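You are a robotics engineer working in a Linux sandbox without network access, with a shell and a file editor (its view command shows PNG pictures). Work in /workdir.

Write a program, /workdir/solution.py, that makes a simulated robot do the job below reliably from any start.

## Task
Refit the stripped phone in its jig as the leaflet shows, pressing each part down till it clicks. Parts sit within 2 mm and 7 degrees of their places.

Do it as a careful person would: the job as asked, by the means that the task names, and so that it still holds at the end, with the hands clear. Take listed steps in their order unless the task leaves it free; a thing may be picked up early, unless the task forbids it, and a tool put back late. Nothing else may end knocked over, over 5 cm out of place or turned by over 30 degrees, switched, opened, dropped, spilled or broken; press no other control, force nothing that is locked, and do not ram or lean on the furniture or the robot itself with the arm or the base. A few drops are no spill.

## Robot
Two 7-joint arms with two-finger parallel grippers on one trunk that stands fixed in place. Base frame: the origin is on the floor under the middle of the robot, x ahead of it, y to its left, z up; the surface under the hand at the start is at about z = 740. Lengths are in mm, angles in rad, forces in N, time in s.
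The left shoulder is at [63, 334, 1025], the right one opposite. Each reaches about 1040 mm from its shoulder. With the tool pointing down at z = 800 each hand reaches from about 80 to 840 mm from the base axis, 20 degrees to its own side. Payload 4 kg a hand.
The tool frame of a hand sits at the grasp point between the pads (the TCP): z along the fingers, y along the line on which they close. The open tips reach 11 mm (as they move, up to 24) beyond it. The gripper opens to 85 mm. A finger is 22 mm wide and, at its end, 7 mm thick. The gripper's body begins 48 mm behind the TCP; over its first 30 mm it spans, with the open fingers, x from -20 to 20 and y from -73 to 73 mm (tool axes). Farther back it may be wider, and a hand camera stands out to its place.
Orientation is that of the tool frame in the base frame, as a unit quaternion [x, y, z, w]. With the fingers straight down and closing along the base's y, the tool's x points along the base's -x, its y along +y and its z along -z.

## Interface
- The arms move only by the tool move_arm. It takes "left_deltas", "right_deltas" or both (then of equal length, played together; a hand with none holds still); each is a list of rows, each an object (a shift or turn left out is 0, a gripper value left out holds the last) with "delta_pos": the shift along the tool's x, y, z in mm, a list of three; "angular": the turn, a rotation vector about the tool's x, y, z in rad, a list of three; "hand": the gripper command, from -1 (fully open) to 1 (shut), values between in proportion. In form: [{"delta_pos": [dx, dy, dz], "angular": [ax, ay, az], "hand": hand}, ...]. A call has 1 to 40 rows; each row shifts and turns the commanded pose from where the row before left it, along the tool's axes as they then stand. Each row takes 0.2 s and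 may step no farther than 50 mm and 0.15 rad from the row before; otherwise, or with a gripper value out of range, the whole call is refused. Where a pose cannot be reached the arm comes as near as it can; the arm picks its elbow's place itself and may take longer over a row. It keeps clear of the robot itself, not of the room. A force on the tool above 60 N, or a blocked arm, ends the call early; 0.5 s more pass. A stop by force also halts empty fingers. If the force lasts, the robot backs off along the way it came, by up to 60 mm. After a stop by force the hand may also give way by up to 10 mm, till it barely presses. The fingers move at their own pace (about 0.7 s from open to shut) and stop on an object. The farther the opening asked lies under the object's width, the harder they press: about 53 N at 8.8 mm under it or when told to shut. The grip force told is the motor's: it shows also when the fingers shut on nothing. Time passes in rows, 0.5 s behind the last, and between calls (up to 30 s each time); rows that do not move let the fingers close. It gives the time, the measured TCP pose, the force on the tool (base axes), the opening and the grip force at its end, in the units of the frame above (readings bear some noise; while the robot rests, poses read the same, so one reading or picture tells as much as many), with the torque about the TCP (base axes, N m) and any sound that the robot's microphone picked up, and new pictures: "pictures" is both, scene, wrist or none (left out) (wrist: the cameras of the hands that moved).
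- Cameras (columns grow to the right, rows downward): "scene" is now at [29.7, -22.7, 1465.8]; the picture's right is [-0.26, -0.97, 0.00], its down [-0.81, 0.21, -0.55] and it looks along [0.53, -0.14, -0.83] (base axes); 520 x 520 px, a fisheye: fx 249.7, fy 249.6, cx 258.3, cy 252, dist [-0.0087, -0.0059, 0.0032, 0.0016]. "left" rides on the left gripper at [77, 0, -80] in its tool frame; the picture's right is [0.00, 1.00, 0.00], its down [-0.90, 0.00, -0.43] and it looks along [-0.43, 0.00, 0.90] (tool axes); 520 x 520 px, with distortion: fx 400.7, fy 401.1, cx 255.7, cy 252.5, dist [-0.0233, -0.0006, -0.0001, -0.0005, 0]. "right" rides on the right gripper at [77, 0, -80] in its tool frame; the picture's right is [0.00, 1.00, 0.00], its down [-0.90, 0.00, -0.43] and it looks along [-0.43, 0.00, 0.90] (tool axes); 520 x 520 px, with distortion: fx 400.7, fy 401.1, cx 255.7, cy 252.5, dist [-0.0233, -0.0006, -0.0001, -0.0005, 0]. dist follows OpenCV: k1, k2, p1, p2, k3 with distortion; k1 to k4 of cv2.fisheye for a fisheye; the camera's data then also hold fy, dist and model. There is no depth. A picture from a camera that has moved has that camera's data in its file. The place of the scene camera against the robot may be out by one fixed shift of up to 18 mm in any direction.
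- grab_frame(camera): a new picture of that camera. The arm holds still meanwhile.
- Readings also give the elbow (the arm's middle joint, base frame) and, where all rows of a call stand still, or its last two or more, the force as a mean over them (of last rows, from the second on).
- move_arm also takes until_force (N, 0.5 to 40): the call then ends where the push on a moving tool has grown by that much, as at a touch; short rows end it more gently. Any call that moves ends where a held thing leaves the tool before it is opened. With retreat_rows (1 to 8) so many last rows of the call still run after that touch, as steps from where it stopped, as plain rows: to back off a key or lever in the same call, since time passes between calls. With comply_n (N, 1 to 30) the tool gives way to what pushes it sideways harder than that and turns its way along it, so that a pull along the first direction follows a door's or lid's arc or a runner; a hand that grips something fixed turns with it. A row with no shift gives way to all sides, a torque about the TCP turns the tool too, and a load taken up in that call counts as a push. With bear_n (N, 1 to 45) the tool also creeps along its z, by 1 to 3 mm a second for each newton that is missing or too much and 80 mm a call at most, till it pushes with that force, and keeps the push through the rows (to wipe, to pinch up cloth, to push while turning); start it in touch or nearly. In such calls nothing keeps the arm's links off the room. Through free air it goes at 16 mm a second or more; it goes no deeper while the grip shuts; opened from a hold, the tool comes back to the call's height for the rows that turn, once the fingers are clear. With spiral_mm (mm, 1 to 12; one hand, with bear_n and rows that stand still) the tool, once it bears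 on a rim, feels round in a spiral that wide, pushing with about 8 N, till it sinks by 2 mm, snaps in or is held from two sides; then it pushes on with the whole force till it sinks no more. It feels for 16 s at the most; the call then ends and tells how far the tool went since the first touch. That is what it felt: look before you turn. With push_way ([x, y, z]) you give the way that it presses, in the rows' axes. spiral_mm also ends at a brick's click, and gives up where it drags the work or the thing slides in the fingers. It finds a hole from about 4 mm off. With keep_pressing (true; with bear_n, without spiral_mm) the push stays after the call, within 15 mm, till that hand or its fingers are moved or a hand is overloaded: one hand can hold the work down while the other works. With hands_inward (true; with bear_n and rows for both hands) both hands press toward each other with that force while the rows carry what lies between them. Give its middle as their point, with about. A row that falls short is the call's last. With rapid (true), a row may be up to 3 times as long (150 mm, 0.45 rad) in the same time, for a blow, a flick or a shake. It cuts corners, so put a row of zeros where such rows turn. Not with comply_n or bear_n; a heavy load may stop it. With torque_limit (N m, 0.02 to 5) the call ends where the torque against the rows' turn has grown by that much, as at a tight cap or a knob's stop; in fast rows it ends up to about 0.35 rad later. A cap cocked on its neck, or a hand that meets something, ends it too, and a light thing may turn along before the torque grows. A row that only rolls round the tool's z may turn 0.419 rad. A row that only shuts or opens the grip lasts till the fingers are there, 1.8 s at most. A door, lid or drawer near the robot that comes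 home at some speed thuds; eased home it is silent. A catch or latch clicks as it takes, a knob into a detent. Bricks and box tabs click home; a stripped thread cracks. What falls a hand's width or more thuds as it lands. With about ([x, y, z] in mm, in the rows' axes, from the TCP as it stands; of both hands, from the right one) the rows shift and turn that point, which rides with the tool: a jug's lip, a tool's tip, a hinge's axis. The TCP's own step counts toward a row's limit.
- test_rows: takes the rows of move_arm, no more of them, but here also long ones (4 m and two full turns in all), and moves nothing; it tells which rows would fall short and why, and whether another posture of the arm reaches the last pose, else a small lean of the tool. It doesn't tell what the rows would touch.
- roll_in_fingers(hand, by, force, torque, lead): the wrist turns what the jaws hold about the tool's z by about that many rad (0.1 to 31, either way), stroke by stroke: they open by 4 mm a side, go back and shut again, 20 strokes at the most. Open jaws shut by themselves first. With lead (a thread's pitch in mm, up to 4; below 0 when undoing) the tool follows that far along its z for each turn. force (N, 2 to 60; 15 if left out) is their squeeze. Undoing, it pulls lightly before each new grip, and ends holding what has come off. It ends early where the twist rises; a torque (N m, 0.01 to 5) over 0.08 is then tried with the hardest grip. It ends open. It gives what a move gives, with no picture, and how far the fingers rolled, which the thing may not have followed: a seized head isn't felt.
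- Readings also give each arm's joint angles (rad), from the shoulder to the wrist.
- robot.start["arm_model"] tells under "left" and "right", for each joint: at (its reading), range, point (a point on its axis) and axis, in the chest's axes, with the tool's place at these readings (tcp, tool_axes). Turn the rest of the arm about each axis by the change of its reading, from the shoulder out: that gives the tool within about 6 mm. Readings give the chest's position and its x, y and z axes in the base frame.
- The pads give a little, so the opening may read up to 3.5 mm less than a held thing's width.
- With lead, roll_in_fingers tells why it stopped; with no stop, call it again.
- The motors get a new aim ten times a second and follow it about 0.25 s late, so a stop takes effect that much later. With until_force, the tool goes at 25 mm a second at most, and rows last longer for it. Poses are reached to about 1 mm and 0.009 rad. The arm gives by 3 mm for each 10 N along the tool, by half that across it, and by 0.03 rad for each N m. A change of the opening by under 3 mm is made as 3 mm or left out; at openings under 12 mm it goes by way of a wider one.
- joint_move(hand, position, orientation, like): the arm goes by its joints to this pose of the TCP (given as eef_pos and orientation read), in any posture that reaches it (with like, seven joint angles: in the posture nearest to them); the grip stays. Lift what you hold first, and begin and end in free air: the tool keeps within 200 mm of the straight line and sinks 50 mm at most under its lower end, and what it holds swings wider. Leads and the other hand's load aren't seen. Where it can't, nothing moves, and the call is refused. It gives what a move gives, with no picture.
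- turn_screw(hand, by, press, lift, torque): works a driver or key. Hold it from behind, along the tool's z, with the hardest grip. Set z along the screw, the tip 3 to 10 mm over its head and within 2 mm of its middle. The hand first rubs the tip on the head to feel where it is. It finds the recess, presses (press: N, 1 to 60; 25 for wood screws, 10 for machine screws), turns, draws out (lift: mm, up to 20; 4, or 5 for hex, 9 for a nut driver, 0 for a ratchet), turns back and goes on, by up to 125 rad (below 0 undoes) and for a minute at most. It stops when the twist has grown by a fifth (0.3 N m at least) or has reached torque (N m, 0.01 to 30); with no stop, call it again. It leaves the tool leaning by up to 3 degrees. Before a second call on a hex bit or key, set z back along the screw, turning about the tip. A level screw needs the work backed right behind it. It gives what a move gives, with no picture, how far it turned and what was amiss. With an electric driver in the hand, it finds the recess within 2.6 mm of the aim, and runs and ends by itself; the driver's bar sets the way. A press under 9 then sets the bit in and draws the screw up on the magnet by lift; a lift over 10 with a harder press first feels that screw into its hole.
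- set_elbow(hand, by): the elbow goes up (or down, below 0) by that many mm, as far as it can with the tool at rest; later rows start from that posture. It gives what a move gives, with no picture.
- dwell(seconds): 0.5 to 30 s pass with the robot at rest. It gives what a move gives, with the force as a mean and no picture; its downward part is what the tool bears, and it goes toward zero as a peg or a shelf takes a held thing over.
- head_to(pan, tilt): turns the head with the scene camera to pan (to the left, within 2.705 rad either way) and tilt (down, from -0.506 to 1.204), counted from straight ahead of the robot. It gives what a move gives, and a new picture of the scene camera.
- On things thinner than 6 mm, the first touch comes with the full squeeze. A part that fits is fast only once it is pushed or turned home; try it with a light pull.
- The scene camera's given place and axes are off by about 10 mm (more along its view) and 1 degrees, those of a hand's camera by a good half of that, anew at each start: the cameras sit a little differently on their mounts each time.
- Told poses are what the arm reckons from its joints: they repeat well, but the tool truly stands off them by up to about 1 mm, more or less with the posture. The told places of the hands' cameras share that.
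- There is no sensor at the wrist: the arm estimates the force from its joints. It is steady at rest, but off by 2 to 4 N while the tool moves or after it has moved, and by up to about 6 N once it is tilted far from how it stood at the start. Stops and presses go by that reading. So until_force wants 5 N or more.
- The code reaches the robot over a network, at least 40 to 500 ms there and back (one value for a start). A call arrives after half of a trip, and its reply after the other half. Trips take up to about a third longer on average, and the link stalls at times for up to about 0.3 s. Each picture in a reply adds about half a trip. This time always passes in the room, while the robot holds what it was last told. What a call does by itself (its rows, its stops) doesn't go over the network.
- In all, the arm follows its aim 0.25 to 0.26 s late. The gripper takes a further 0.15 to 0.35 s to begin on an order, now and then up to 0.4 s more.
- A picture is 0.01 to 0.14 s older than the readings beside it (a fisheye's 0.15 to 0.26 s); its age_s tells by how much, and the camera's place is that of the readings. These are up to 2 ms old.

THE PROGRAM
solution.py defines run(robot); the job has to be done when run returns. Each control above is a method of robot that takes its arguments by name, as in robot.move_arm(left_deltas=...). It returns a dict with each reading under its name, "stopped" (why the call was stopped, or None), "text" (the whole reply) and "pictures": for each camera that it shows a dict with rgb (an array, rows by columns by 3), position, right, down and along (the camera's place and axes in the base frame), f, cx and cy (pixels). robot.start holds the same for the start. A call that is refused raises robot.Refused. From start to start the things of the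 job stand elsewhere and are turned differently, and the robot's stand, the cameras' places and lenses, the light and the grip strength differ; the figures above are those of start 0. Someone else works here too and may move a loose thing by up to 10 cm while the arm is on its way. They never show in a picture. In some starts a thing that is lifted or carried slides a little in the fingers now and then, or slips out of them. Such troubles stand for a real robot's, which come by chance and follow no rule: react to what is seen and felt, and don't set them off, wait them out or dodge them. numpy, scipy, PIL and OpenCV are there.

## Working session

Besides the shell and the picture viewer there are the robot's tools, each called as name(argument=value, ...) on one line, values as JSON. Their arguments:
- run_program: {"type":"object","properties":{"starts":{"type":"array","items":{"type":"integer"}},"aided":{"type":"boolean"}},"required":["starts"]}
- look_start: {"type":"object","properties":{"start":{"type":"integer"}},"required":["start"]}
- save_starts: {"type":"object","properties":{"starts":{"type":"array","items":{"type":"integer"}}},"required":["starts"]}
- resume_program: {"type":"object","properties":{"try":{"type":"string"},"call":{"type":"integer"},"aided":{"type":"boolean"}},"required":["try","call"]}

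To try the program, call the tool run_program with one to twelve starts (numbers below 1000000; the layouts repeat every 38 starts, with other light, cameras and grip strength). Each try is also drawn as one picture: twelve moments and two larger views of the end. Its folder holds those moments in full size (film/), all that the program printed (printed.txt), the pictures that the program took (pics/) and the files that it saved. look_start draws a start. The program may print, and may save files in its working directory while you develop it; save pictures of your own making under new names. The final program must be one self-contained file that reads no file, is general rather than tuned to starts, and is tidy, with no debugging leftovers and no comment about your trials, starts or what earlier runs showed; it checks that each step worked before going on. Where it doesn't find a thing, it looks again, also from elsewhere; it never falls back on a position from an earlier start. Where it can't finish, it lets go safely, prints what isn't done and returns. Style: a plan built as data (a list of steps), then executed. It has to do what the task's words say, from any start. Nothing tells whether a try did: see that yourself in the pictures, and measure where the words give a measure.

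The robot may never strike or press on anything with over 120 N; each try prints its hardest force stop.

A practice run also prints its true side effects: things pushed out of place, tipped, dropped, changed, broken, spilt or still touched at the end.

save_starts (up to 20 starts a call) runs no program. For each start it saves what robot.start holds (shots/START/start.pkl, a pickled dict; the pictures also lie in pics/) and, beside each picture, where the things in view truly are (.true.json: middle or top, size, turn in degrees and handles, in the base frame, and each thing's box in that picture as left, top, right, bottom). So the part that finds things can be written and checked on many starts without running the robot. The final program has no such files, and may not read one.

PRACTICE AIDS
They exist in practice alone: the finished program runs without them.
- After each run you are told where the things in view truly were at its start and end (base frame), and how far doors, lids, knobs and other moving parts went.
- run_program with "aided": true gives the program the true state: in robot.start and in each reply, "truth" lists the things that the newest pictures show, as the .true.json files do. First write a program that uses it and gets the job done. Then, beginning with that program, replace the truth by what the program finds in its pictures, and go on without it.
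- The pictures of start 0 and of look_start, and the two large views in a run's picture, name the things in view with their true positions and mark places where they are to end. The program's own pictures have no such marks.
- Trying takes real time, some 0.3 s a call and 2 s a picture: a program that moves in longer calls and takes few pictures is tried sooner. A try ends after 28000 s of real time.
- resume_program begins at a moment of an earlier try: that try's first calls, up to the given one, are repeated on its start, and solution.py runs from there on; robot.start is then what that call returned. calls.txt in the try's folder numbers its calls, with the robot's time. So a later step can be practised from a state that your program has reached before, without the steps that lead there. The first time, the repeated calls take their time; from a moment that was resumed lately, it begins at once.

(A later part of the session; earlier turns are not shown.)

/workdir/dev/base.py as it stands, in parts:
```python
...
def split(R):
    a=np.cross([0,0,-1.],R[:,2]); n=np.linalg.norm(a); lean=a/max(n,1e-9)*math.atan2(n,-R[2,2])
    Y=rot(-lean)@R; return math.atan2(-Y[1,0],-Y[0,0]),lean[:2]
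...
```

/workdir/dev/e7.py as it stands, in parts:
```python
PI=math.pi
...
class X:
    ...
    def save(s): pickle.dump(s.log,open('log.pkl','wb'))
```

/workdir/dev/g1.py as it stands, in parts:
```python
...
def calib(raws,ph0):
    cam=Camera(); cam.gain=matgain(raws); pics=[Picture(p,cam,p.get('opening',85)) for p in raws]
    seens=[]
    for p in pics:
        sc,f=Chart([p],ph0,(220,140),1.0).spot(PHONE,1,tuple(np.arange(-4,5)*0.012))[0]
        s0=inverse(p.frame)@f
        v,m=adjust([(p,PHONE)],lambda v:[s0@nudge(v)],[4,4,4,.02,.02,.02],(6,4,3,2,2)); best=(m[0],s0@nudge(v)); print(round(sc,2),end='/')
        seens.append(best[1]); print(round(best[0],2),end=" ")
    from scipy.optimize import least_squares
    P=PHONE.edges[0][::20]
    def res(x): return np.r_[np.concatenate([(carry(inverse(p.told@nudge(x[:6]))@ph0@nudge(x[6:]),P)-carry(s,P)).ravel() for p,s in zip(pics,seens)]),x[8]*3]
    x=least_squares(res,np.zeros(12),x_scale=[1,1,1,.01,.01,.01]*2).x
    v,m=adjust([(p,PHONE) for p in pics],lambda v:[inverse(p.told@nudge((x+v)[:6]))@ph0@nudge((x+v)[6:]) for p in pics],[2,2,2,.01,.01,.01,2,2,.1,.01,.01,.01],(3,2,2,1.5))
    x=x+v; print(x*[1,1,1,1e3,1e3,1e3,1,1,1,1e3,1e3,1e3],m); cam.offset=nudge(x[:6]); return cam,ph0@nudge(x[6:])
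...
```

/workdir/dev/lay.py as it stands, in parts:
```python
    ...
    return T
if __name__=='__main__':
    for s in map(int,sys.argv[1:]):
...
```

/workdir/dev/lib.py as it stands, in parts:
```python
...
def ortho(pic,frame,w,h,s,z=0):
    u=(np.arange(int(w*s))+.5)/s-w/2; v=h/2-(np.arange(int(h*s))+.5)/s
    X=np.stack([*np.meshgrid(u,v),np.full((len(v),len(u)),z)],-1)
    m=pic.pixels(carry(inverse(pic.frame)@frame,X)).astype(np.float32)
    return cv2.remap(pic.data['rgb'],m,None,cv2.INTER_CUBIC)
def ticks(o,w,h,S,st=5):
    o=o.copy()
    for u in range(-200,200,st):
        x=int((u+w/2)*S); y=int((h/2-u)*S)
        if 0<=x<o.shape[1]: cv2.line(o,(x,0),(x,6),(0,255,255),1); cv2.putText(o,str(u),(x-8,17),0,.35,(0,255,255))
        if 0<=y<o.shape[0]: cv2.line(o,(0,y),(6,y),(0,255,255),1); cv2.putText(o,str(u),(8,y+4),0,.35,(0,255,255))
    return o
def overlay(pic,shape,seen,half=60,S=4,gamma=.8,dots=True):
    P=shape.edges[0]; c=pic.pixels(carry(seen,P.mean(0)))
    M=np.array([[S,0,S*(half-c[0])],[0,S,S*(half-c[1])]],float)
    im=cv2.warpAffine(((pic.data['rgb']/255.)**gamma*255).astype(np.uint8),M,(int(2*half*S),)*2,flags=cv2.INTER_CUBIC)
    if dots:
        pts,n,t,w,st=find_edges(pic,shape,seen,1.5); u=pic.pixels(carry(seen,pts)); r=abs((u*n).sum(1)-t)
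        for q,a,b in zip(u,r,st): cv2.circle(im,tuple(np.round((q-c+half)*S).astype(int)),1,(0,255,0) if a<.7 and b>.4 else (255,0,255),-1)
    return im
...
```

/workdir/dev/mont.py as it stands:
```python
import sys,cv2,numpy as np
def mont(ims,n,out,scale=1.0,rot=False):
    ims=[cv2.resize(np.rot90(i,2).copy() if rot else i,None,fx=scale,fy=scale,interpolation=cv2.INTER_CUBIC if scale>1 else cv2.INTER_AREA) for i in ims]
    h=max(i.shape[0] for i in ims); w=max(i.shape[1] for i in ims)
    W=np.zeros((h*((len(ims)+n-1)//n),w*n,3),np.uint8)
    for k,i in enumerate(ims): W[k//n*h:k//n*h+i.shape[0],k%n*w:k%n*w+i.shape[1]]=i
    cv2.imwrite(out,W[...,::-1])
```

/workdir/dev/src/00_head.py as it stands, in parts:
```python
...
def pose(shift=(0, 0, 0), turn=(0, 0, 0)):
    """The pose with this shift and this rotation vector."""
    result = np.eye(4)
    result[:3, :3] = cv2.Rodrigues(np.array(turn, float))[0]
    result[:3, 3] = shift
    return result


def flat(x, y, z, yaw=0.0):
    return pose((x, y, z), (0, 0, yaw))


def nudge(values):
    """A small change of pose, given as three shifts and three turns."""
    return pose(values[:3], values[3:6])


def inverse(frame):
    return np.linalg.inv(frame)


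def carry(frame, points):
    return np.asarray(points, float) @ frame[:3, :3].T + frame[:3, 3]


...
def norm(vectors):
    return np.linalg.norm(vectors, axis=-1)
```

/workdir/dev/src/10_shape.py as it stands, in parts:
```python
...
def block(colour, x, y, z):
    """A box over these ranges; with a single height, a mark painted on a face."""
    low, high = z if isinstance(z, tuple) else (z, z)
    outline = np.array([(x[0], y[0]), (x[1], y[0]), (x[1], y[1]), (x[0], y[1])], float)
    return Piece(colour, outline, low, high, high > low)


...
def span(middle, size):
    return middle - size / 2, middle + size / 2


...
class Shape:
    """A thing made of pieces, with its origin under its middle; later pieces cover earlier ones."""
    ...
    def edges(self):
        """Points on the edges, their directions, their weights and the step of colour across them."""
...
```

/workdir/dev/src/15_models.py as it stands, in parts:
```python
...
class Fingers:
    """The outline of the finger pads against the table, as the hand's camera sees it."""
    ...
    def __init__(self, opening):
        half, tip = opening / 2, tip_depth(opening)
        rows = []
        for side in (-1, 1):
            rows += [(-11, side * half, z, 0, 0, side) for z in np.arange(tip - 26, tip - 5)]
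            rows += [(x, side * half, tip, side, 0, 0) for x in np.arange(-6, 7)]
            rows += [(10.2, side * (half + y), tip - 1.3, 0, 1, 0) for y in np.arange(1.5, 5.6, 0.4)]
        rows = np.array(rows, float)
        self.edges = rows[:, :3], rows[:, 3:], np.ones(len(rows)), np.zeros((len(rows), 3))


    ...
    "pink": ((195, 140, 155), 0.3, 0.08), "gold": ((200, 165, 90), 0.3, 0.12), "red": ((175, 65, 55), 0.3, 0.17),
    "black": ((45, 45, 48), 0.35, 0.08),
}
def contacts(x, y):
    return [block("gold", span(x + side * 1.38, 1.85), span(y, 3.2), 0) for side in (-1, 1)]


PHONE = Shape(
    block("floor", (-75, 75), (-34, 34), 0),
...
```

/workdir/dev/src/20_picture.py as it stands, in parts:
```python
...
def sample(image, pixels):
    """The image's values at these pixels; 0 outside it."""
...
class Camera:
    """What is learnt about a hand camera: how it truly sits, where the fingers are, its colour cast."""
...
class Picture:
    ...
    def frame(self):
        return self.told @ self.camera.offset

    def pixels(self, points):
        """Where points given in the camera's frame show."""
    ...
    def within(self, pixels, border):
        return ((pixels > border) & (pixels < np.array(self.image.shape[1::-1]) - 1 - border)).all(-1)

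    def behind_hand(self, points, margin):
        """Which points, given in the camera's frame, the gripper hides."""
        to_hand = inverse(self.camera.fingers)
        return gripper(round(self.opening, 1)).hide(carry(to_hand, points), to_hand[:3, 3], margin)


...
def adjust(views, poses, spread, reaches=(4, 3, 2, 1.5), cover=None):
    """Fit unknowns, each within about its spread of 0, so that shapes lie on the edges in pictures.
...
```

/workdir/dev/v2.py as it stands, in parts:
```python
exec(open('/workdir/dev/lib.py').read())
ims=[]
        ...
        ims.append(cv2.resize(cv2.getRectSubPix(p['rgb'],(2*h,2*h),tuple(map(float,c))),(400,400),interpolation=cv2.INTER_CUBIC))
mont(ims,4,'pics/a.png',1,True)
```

```bash
cd /workdir
cat > dev/sec.py <<'E'
exec(open('/workdir/dev/lib.py').read())
def load8():
    out=[]
    for p,R,t in pickle.load(open('/workdir/dev/ph8.pkl','rb')):
        c=Camera(); P=Picture(p,c,85); F=np.eye(4); F[:3,:3]=R; F[:3,3]=t; c.offset=inverse(P.told)@F; out.append(P)
    return out
def section(pics,frame,axis,along,lat,zs,S=30):
    """axis: 0 -> edges run along u, lateral is v.  frame: one pose or one per picture"""
    l=np.arange(lat[0],lat[1],1/S); z=np.arange(zs[1],zs[0],-1/S); a=np.linspace(*along,15)
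    acc=np.zeros((len(z),len(l),3)); cnt=np.zeros(3)+1e-9
    for k,P in enumerate(pics):
        fr=frame[k] if isinstance(frame,list) else frame
        X=np.zeros((len(z),len(l),len(a),3)); X[...,axis]=a; X[...,1-axis]=l[None,:,None]; X[...,2]=z[:,None,None]
        Y=carry(inverse(P.frame)@fr,X); px=P.pixels(Y)
        mid=Y[len(z)//2,len(l)//2]; ok=P.within(P.pixels(mid),8)&~P.behind_hand(mid,3)
        if ok.mean()<.5: continue
        im=sample(P.image,px[:,:,ok]).mean(2); g=norm(np.gradient(im,axis=1)); g=np.sqrt(g/g.max()); 
        eye=carry(inverse(fr),P.frame[:3,3]); s=(eye[1-axis]-l.mean())/eye[2]; ch=0 if s>.2 else 2 if s<-.2 else 1
        acc[...,ch]+=g**2; cnt[ch]+=1
    acc/=cnt; acc/=acc.max((0,1))+1e-9; o=(acc**.8*255).astype(np.uint8).copy()
    for v in np.arange(math.ceil(lat[0]),lat[1]): x=int((v-lat[0])*S); cv2.line(o,(x,0),(x,5),(255,255,255)); cv2.putText(o,str(int(v)),(x-7,15),0,.33,(255,255,255))
    for v in np.arange(math.ceil(zs[0]),zs[1]): y=int((zs[1]-v)*S); cv2.line(o,(0,y),(5,y),(255,255,255)); cv2.putText(o,str(int(v)),(7,y+4),0,.33,(255,255,255))
    return o
if __name__=='__main__':
    pics=load8(); ph=flat(626,45,760,-PI/2)
    S=Shape(*[p for p in PHONE.pieces if p.colour!='red'],rounding=1.5)
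    v,m=adjust([(p,S) for p in pics],lambda v:[inverse(p.frame)@ph@nudge(v) for p in pics],[2,2,2,.01,.01,.01],(3,2,1.5,1.5)); print(v*[1,1,1,1e3,1e3,1e3],m); ph=ph@nudge(v); np.save('dev/ph8pose.npy',ph)
    mont([section(pics,ph,0,(-10,30),(24,48),(-4,5)),section(pics,ph,0,(-10,30),(-48,-24),(-4,5)),section(pics,ph,1,(-28,-10),(66,90),(-4,5)),section(pics,ph,1,(-2,12),(-90,-66),(-4,5))],2,'pics/a.png')
E
python3 dev/sec.py
```

```text
[ 0.76 -0.08 -0.37 -0.17  0.01  0.71] [0.58 0.63 0.58 0.7  0.58 0.6  0.59 0.58 0.58 0.59 0.63 0.73 0.63 0.59 0.58 0.66 0.59 0.62 0.58 0.65 0.59 0.59 0.58 0.57]
```

View /workdir/pics/a.png

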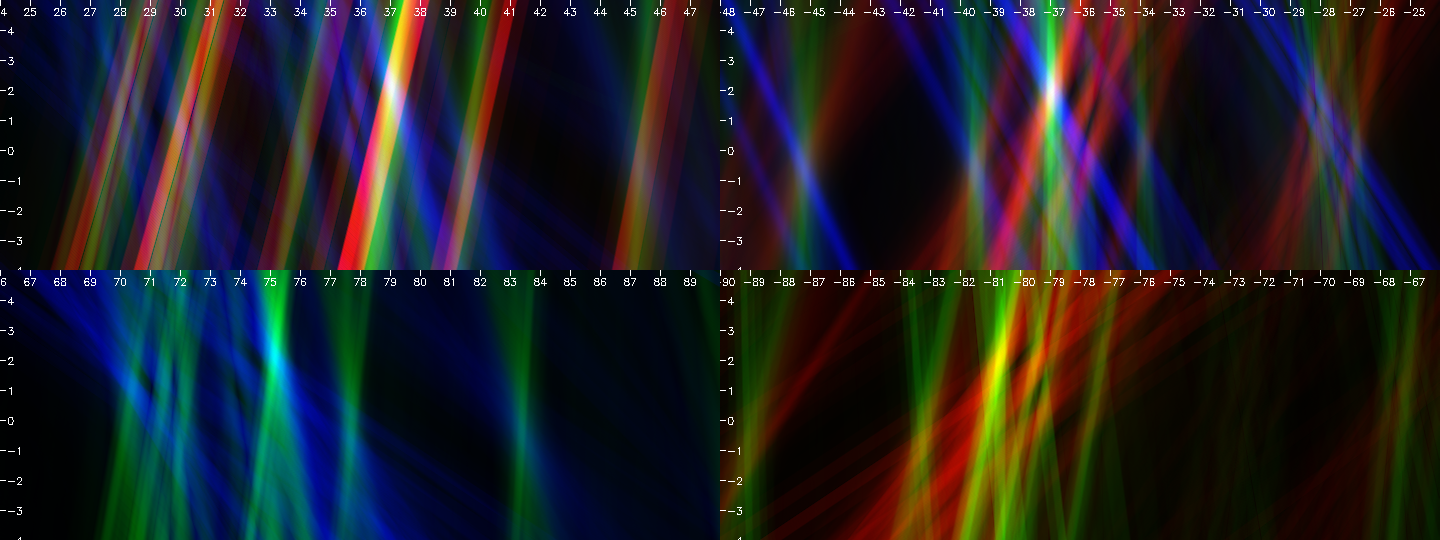

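```bash
cd /workdir && cat > dev/g2.py <<'E'
exec(open('/workdir/dev/sec.py').read().split("if __name__")[0])
pics=load8(); ph=flat(626,45,760,-PI/2)@pose((-2.05,0,-.3))
S=Shape(*[p for p in PHONE.pieces if p.colour!='red'],rounding=1.5)
v,m=adjust([(p,S) for p in pics],lambda v:[inverse(p.frame)@ph@nudge(v) for p in pics],[2,2,2,.01,.01,.01],(2,1.5,1.5)); print(v*[1,1,1,1e3,1e3,1e3],m); ph=ph@nudge(v); np.save('dev/ph8pose.npy',ph)
W,H,s=168,84,9
u=(np.arange(int(W*s))+.5)/s-W/2; v=H/2-(np.arange(int(H*s))+.5)/s
X=np.stack([*np.meshgrid(u,v),np.zeros((len(v),len(u)))],-1); st=[]
for p in pics:
    Y=carry(inverse(p.frame)@ph,X); px=p.pixels(Y); im=cv2.remap(p.data['rgb'],px.astype(np.float32),None,cv2.INTER_CUBIC).astype(np.float16); im[~p.within(px,2)|(im.max(2)<35)]=np.nan; st.append(im)
st=np.array(st); o=np.concatenate([np.nanmedian(st[:,i:i+50].astype(np.float32),0) for i in range(0,len(v),50)]); o=np.nan_to_num(o).astype(np.uint8)
for q in S.edges[0]: cv2.circle(o,(int((q[0]+W/2)*s),int((H/2-q[1])*s)),1,(0,255,0),-1)
cv2.imwrite('pics/a.png',ticks(o,W,H,s)[...,::-1])
E
python3 dev/g2.py 2>&1 | tail -3
```

```text
[-0.03 -0.08 -0.04 -1.63  0.    0.42] [0.88 0.92 0.85 0.9  0.87 0.85 0.89 0.88 0.86 0.86 0.88 0.89 0.87 0.89 0.88 0.92 0.89 0.86 0.84 0.9  0.91 0.9  0.84 0.88]
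```

View /workdir/pics/a.png

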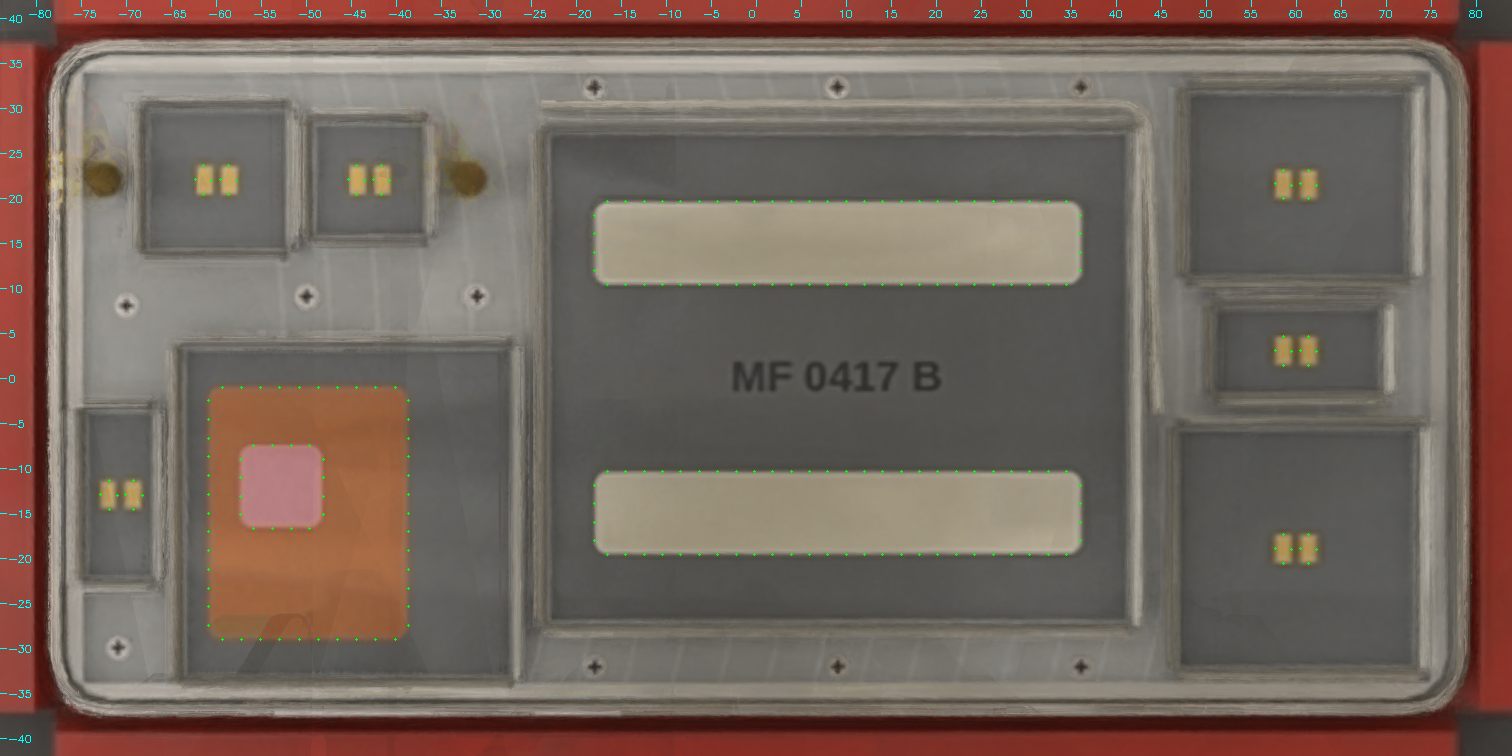

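```bash
cd /workdir && python3 - <<'E'
p='dev/src/15_models.py'; s=open(p).read()
a=s.index('PHONE = Shape(')
s=s[:a]+'''def border(colour, x, y, width, z):
    """Four marks that run round a rectangle's middle, x and y from it, and leave out its corners."""
    return ([block(colour, (-71, 71), span(side * (y + width / 2), width), z) for side in (-1, 1)]
            + [block(colour, span(side * (x + width / 2), width), (-30, 30), z) for side in (-1, 1)])


PHONE = Shape(
    block("floor", (-75, 75), (-34, 34), 0), *border("red", 80.5, 39.5, 6, -0.5),
    *border("rim", 76.8, 35.8, 1.2, 2.2), *border("black", 78, 37, 1.5, 2.2),
    block("tape", (-18, 36), (10.4, 19.6), 0), block("tape", (-18, 36), (-19.6, -10.4), 0),
    block("copper", (-60.8, -38.6), (-29, -1), 0), block("pink", (-57.3, -48.1), (-16.7, -7.5), 0),
    *contacts(-60, 22), *contacts(-43, 22), *contacts(-70.5, -13), *contacts(60, 21.5), *contacts(60, 3), *contacts(60, -19),
    rounding=1.5, grounds=("mat",))
'''
s=s.replace('''    "black": ((45''','''    "rim": ((200, 200, 200), 0.3, 0.06), "black": ((45''')
open(p,'w').write(s)
E
sed -i 's/\[4,4,4,.02,.02,.02\],(6,4,3,2,2)/[4,4,4,.01,.01,.02],(9,6,4,3,2,2)/' dev/g1.py; time python3 dev/g1.py
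```

```text
1.52/0.94 1.48/0.92 1.4/0.88 1.65/0.93 [ -3.84   1.27  -2.99  -9.2    0.98 -15.33   1.69   0.28  -0.18   3.73   1.16   7.81] [0.92 0.88 0.83 0.87]
1.47/0.93 1.44/0.92 1.43/0.87 1.65/0.91 [-3.67  2.92  0.36  7.25 -5.06 -6.83 -1.29 -1.79 -0.05  0.69  1.44 11.72] [0.87 0.9  0.84 0.9 ]
1.44/0.94 0.86/0.93 1.44/0.93 1.13/0.91 1.12/0.66 0.83/0.73 1.07/0.87 1.42/0.95 [-3.5   2.32 -0.36 -0.14 -7.45 -1.68 -0.49 -0.88  4.65  2.26 -1.27  3.64] [0.88 0.66 0.07 0.79 0.3  0.65 0.07 0.43]
real	0m8.499s
user	0m8.079s
sys	0m0.297s
```

```bash
cd /workdir && cat > dev/g3.py <<'E'
exec(open('/workdir/dev/lib.py').read())
def fingers(raws,cam):
    pics=[Picture(p,cam,p['opening']) for p in raws]; views=[(p,Fingers(p.opening)) for p in pics]; F0=inverse(CAMERA_MOUNT@cam.offset)
    v,m=adjust(views,lambda v:[F0@pose((0,0,20))@nudge(v)@pose((0,0,-20))]*len(views),[3,3,3,.004,.004,.006],(16,12,8,5,3,2,1.5)); cam.fingers=F0@pose((0,0,20))@nudge(v)@pose((0,0,-20))
    print(v*[1,1,1,1e3,1e3,1e3],m); return views
if __name__=='__main__':
    L=pickle.load(open('runs/006_start8/log.pkl','rb')); H=[p for p in L if p['tag'].startswith('hand')]
    for p,w in zip(H,[85.1,68.1,51.3,34,21.2,13.1,8.5,5.3,0,20.7,85.1]): p['opening']=w
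    c=np.load('dev/c8.npy'); cam=Camera(); cam.offset=pose(c[3:],c[:3])
    for ks in ((0,),(1,),(2,),(3,),(4,),(0,2),(0,2,4)): views=fingers([H[k] for k in ks],cam)
    ims=[]
    for p,s in views:
        for sg in (-1,1):
            s=Fingers(p.opening); k=s.edges[0][:,1]*sg>0; s.edges=tuple(e[k] for e in s.edges); ims.append(overlay(p,s,cam.fingers,62,4,.6))
    mont(ims,3,'pics/a.png',1,True)
E
python3 dev/g3.py
```

```text
[-0.4  -0.1  -0.18 -0.48  0.02  1.04] [0.6]
[-0.52  0.06  0.02 -1.15 -0.3   1.47] [0.65]
[-0.18  0.2  -0.32 -1.68 -0.13  4.89] [0.77]
[ 0.47  0.09 -1.49 -0.66 -0.32  1.41] [0.87]
[-0.13  0.09 -0.63  0.32 -0.2   1.35] [0.9]
[-0.47  0.07  0.17 -1.76 -0.92  4.6 ] [0.59 0.76]
[-0.61  0.07  0.13 -0.36 -0.34  1.03] [0.59 0.72 0.88]
```

View /workdir/pics/a.png

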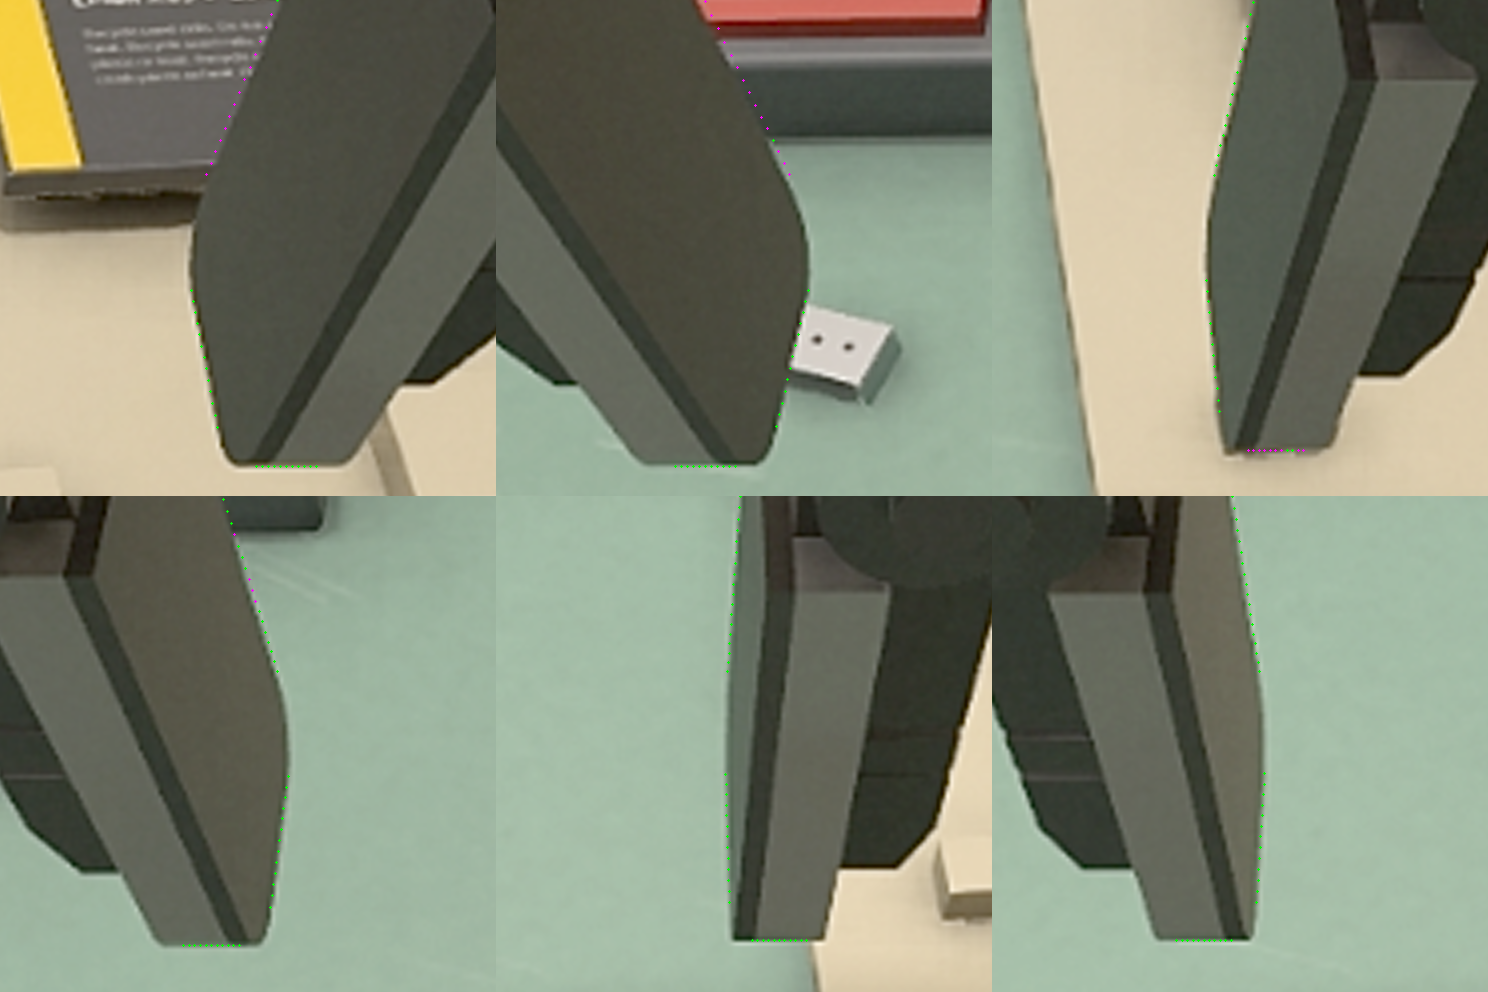

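```bash
cd /workdir
sed -i 's/rows += \[(-11, side \* half, z/rows += [(-10.6, side * half, z/' dev/src/15_models.py
cat > dev/parts.py <<'E'
exec(open('/workdir/dev/sec.py').read().split("if __name__")[0])
CAMS=pickle.load(open('/workdir/dev/cams.pkl','rb'))
def partviews():
    V={}
    for run,side in (('007_start23','right'),('008_start23','left')):
        cam=Camera(); cam.offset,cam.gain,ph=CAMS[run]; sh=ph[:3,3]-[626,-5,760]
        for p in pickle.load(open(f'/workdir/runs/{run}/log.pkl','rb')):
            t=[t for t in p['truth'] or [] if t['name']==p['tag']]
            if p['side']==side and t:
                t=t[0]; V.setdefault(p['tag'],([],flat(t['centre'][0]+sh[0],t['centre'][1]+sh[1],t['foot_top_z'][0],math.radians(t['yaw'])),t))[0].append(Picture(p,cam,85))
    return V
if __name__=='__main__':
    V=partviews(); print({k:len(v[0]) for k,v in V.items()}); ims=[]
    for n in sys.argv[1:]:
        pics,f,t=V[n]; w,h=t['size'][0]+8,t['size'][1]+8; S=min(520/w,330/h)
        pics=sorted(pics,key=lambda p:norm((p.frame[:3,3]-f[:3,3])[:2]))
        for p in (pics[0],pics[-1]): ims.append(ticks(((ortho(p,f,w,h,S,t['size'][2])/255.)**.75*255).astype(np.uint8),w,h,S,5 if w>30 else 2))
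    mont(ims,4,'pics/a.png')
E
python3 dev/parts.py 'large camera' earpiece 'camera clamp' 'main board' 'charging board' 'speaker box'
```

```text
{'buzzer motor': 3, 'charging board': 3, 'speaker box': 3, 'flat battery pack': 3, 'ribbon link': 3, 'beige module board': 3, 'large camera': 3, 'earpiece': 4, 'camera clamp': 4, 'main board': 4, 'plug guard': 3, 'grey module board': 3}
```

View /workdir/pics/a.png

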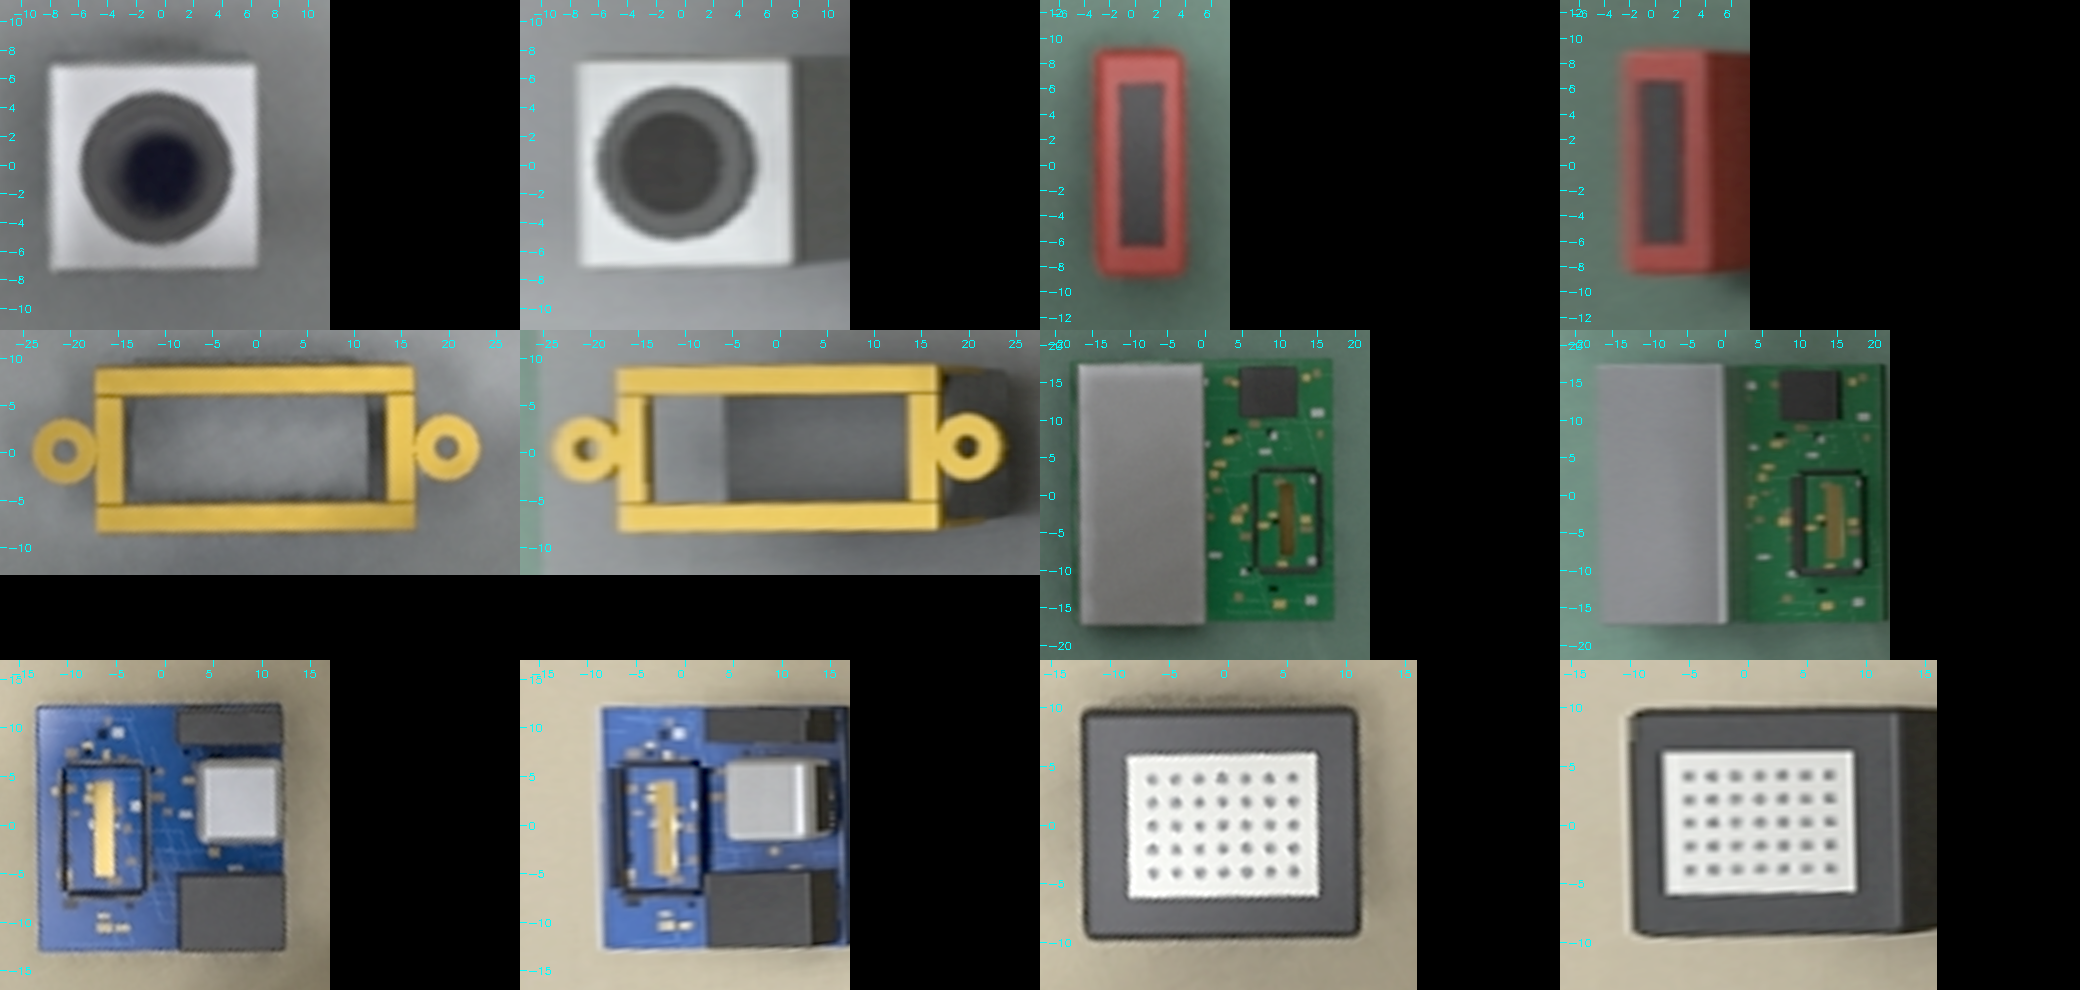

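```bash
cd /workdir && cat > dev/v3.py <<'E'
exec(open('/workdir/dev/parts.py').read().split("if __name__=='__main__':\n    V")[0])
V=partviews(); ims=[]
for n,z,k in (('flat battery pack',5,0),('ribbon link',4.5,0),('plug guard',5,0)):
    pics,f,t=V[n]; w,h=t['size'][0]+8,t['size'][1]+8; S=min(500/w,330/h)
    p=sorted(pics,key=lambda p:norm((p.frame[:3,3]-f[:3,3])[:2]))[k]; ims.append(ticks(((ortho(p,f,w,h,S,z)/255.)**.75*255).astype(np.uint8),w,h,S,10 if w>30 else 2)); print(n,S)
mont(ims,3,'/tmp/a.png'); ims=[]
for n in ('grey module board','beige module board'):
    pics,f,t=V[n]; o=np.median([ortho(p,f,230,230,3.25,12) for p in pics],0); ims.append(ticks(((o/255.)**.9*255).astype(np.uint8),230,230,3.25,10))
mont(ims,2,'/tmp/b.png'); mont([cv2.imread('/tmp/a.png')[...,::-1],cv2.imread('/tmp/b.png')[...,::-1]],1,'/tmp/c.png')
a,b=cv2.imread('/tmp/a.png'),cv2.imread('/tmp/b.png'); w=max(a.shape[1],b.shape[1]); cv2.imwrite('pics/a.png',np.vstack([np.pad(x,((0,0),(0,w-x.shape[1]),(0,0))) for x in (a,b)]))
E
python3 dev/v3.py
```

```text
flat battery pack 5.32258064516129
ribbon link 4.854368932038835
plug guard 12.222222222222221
```

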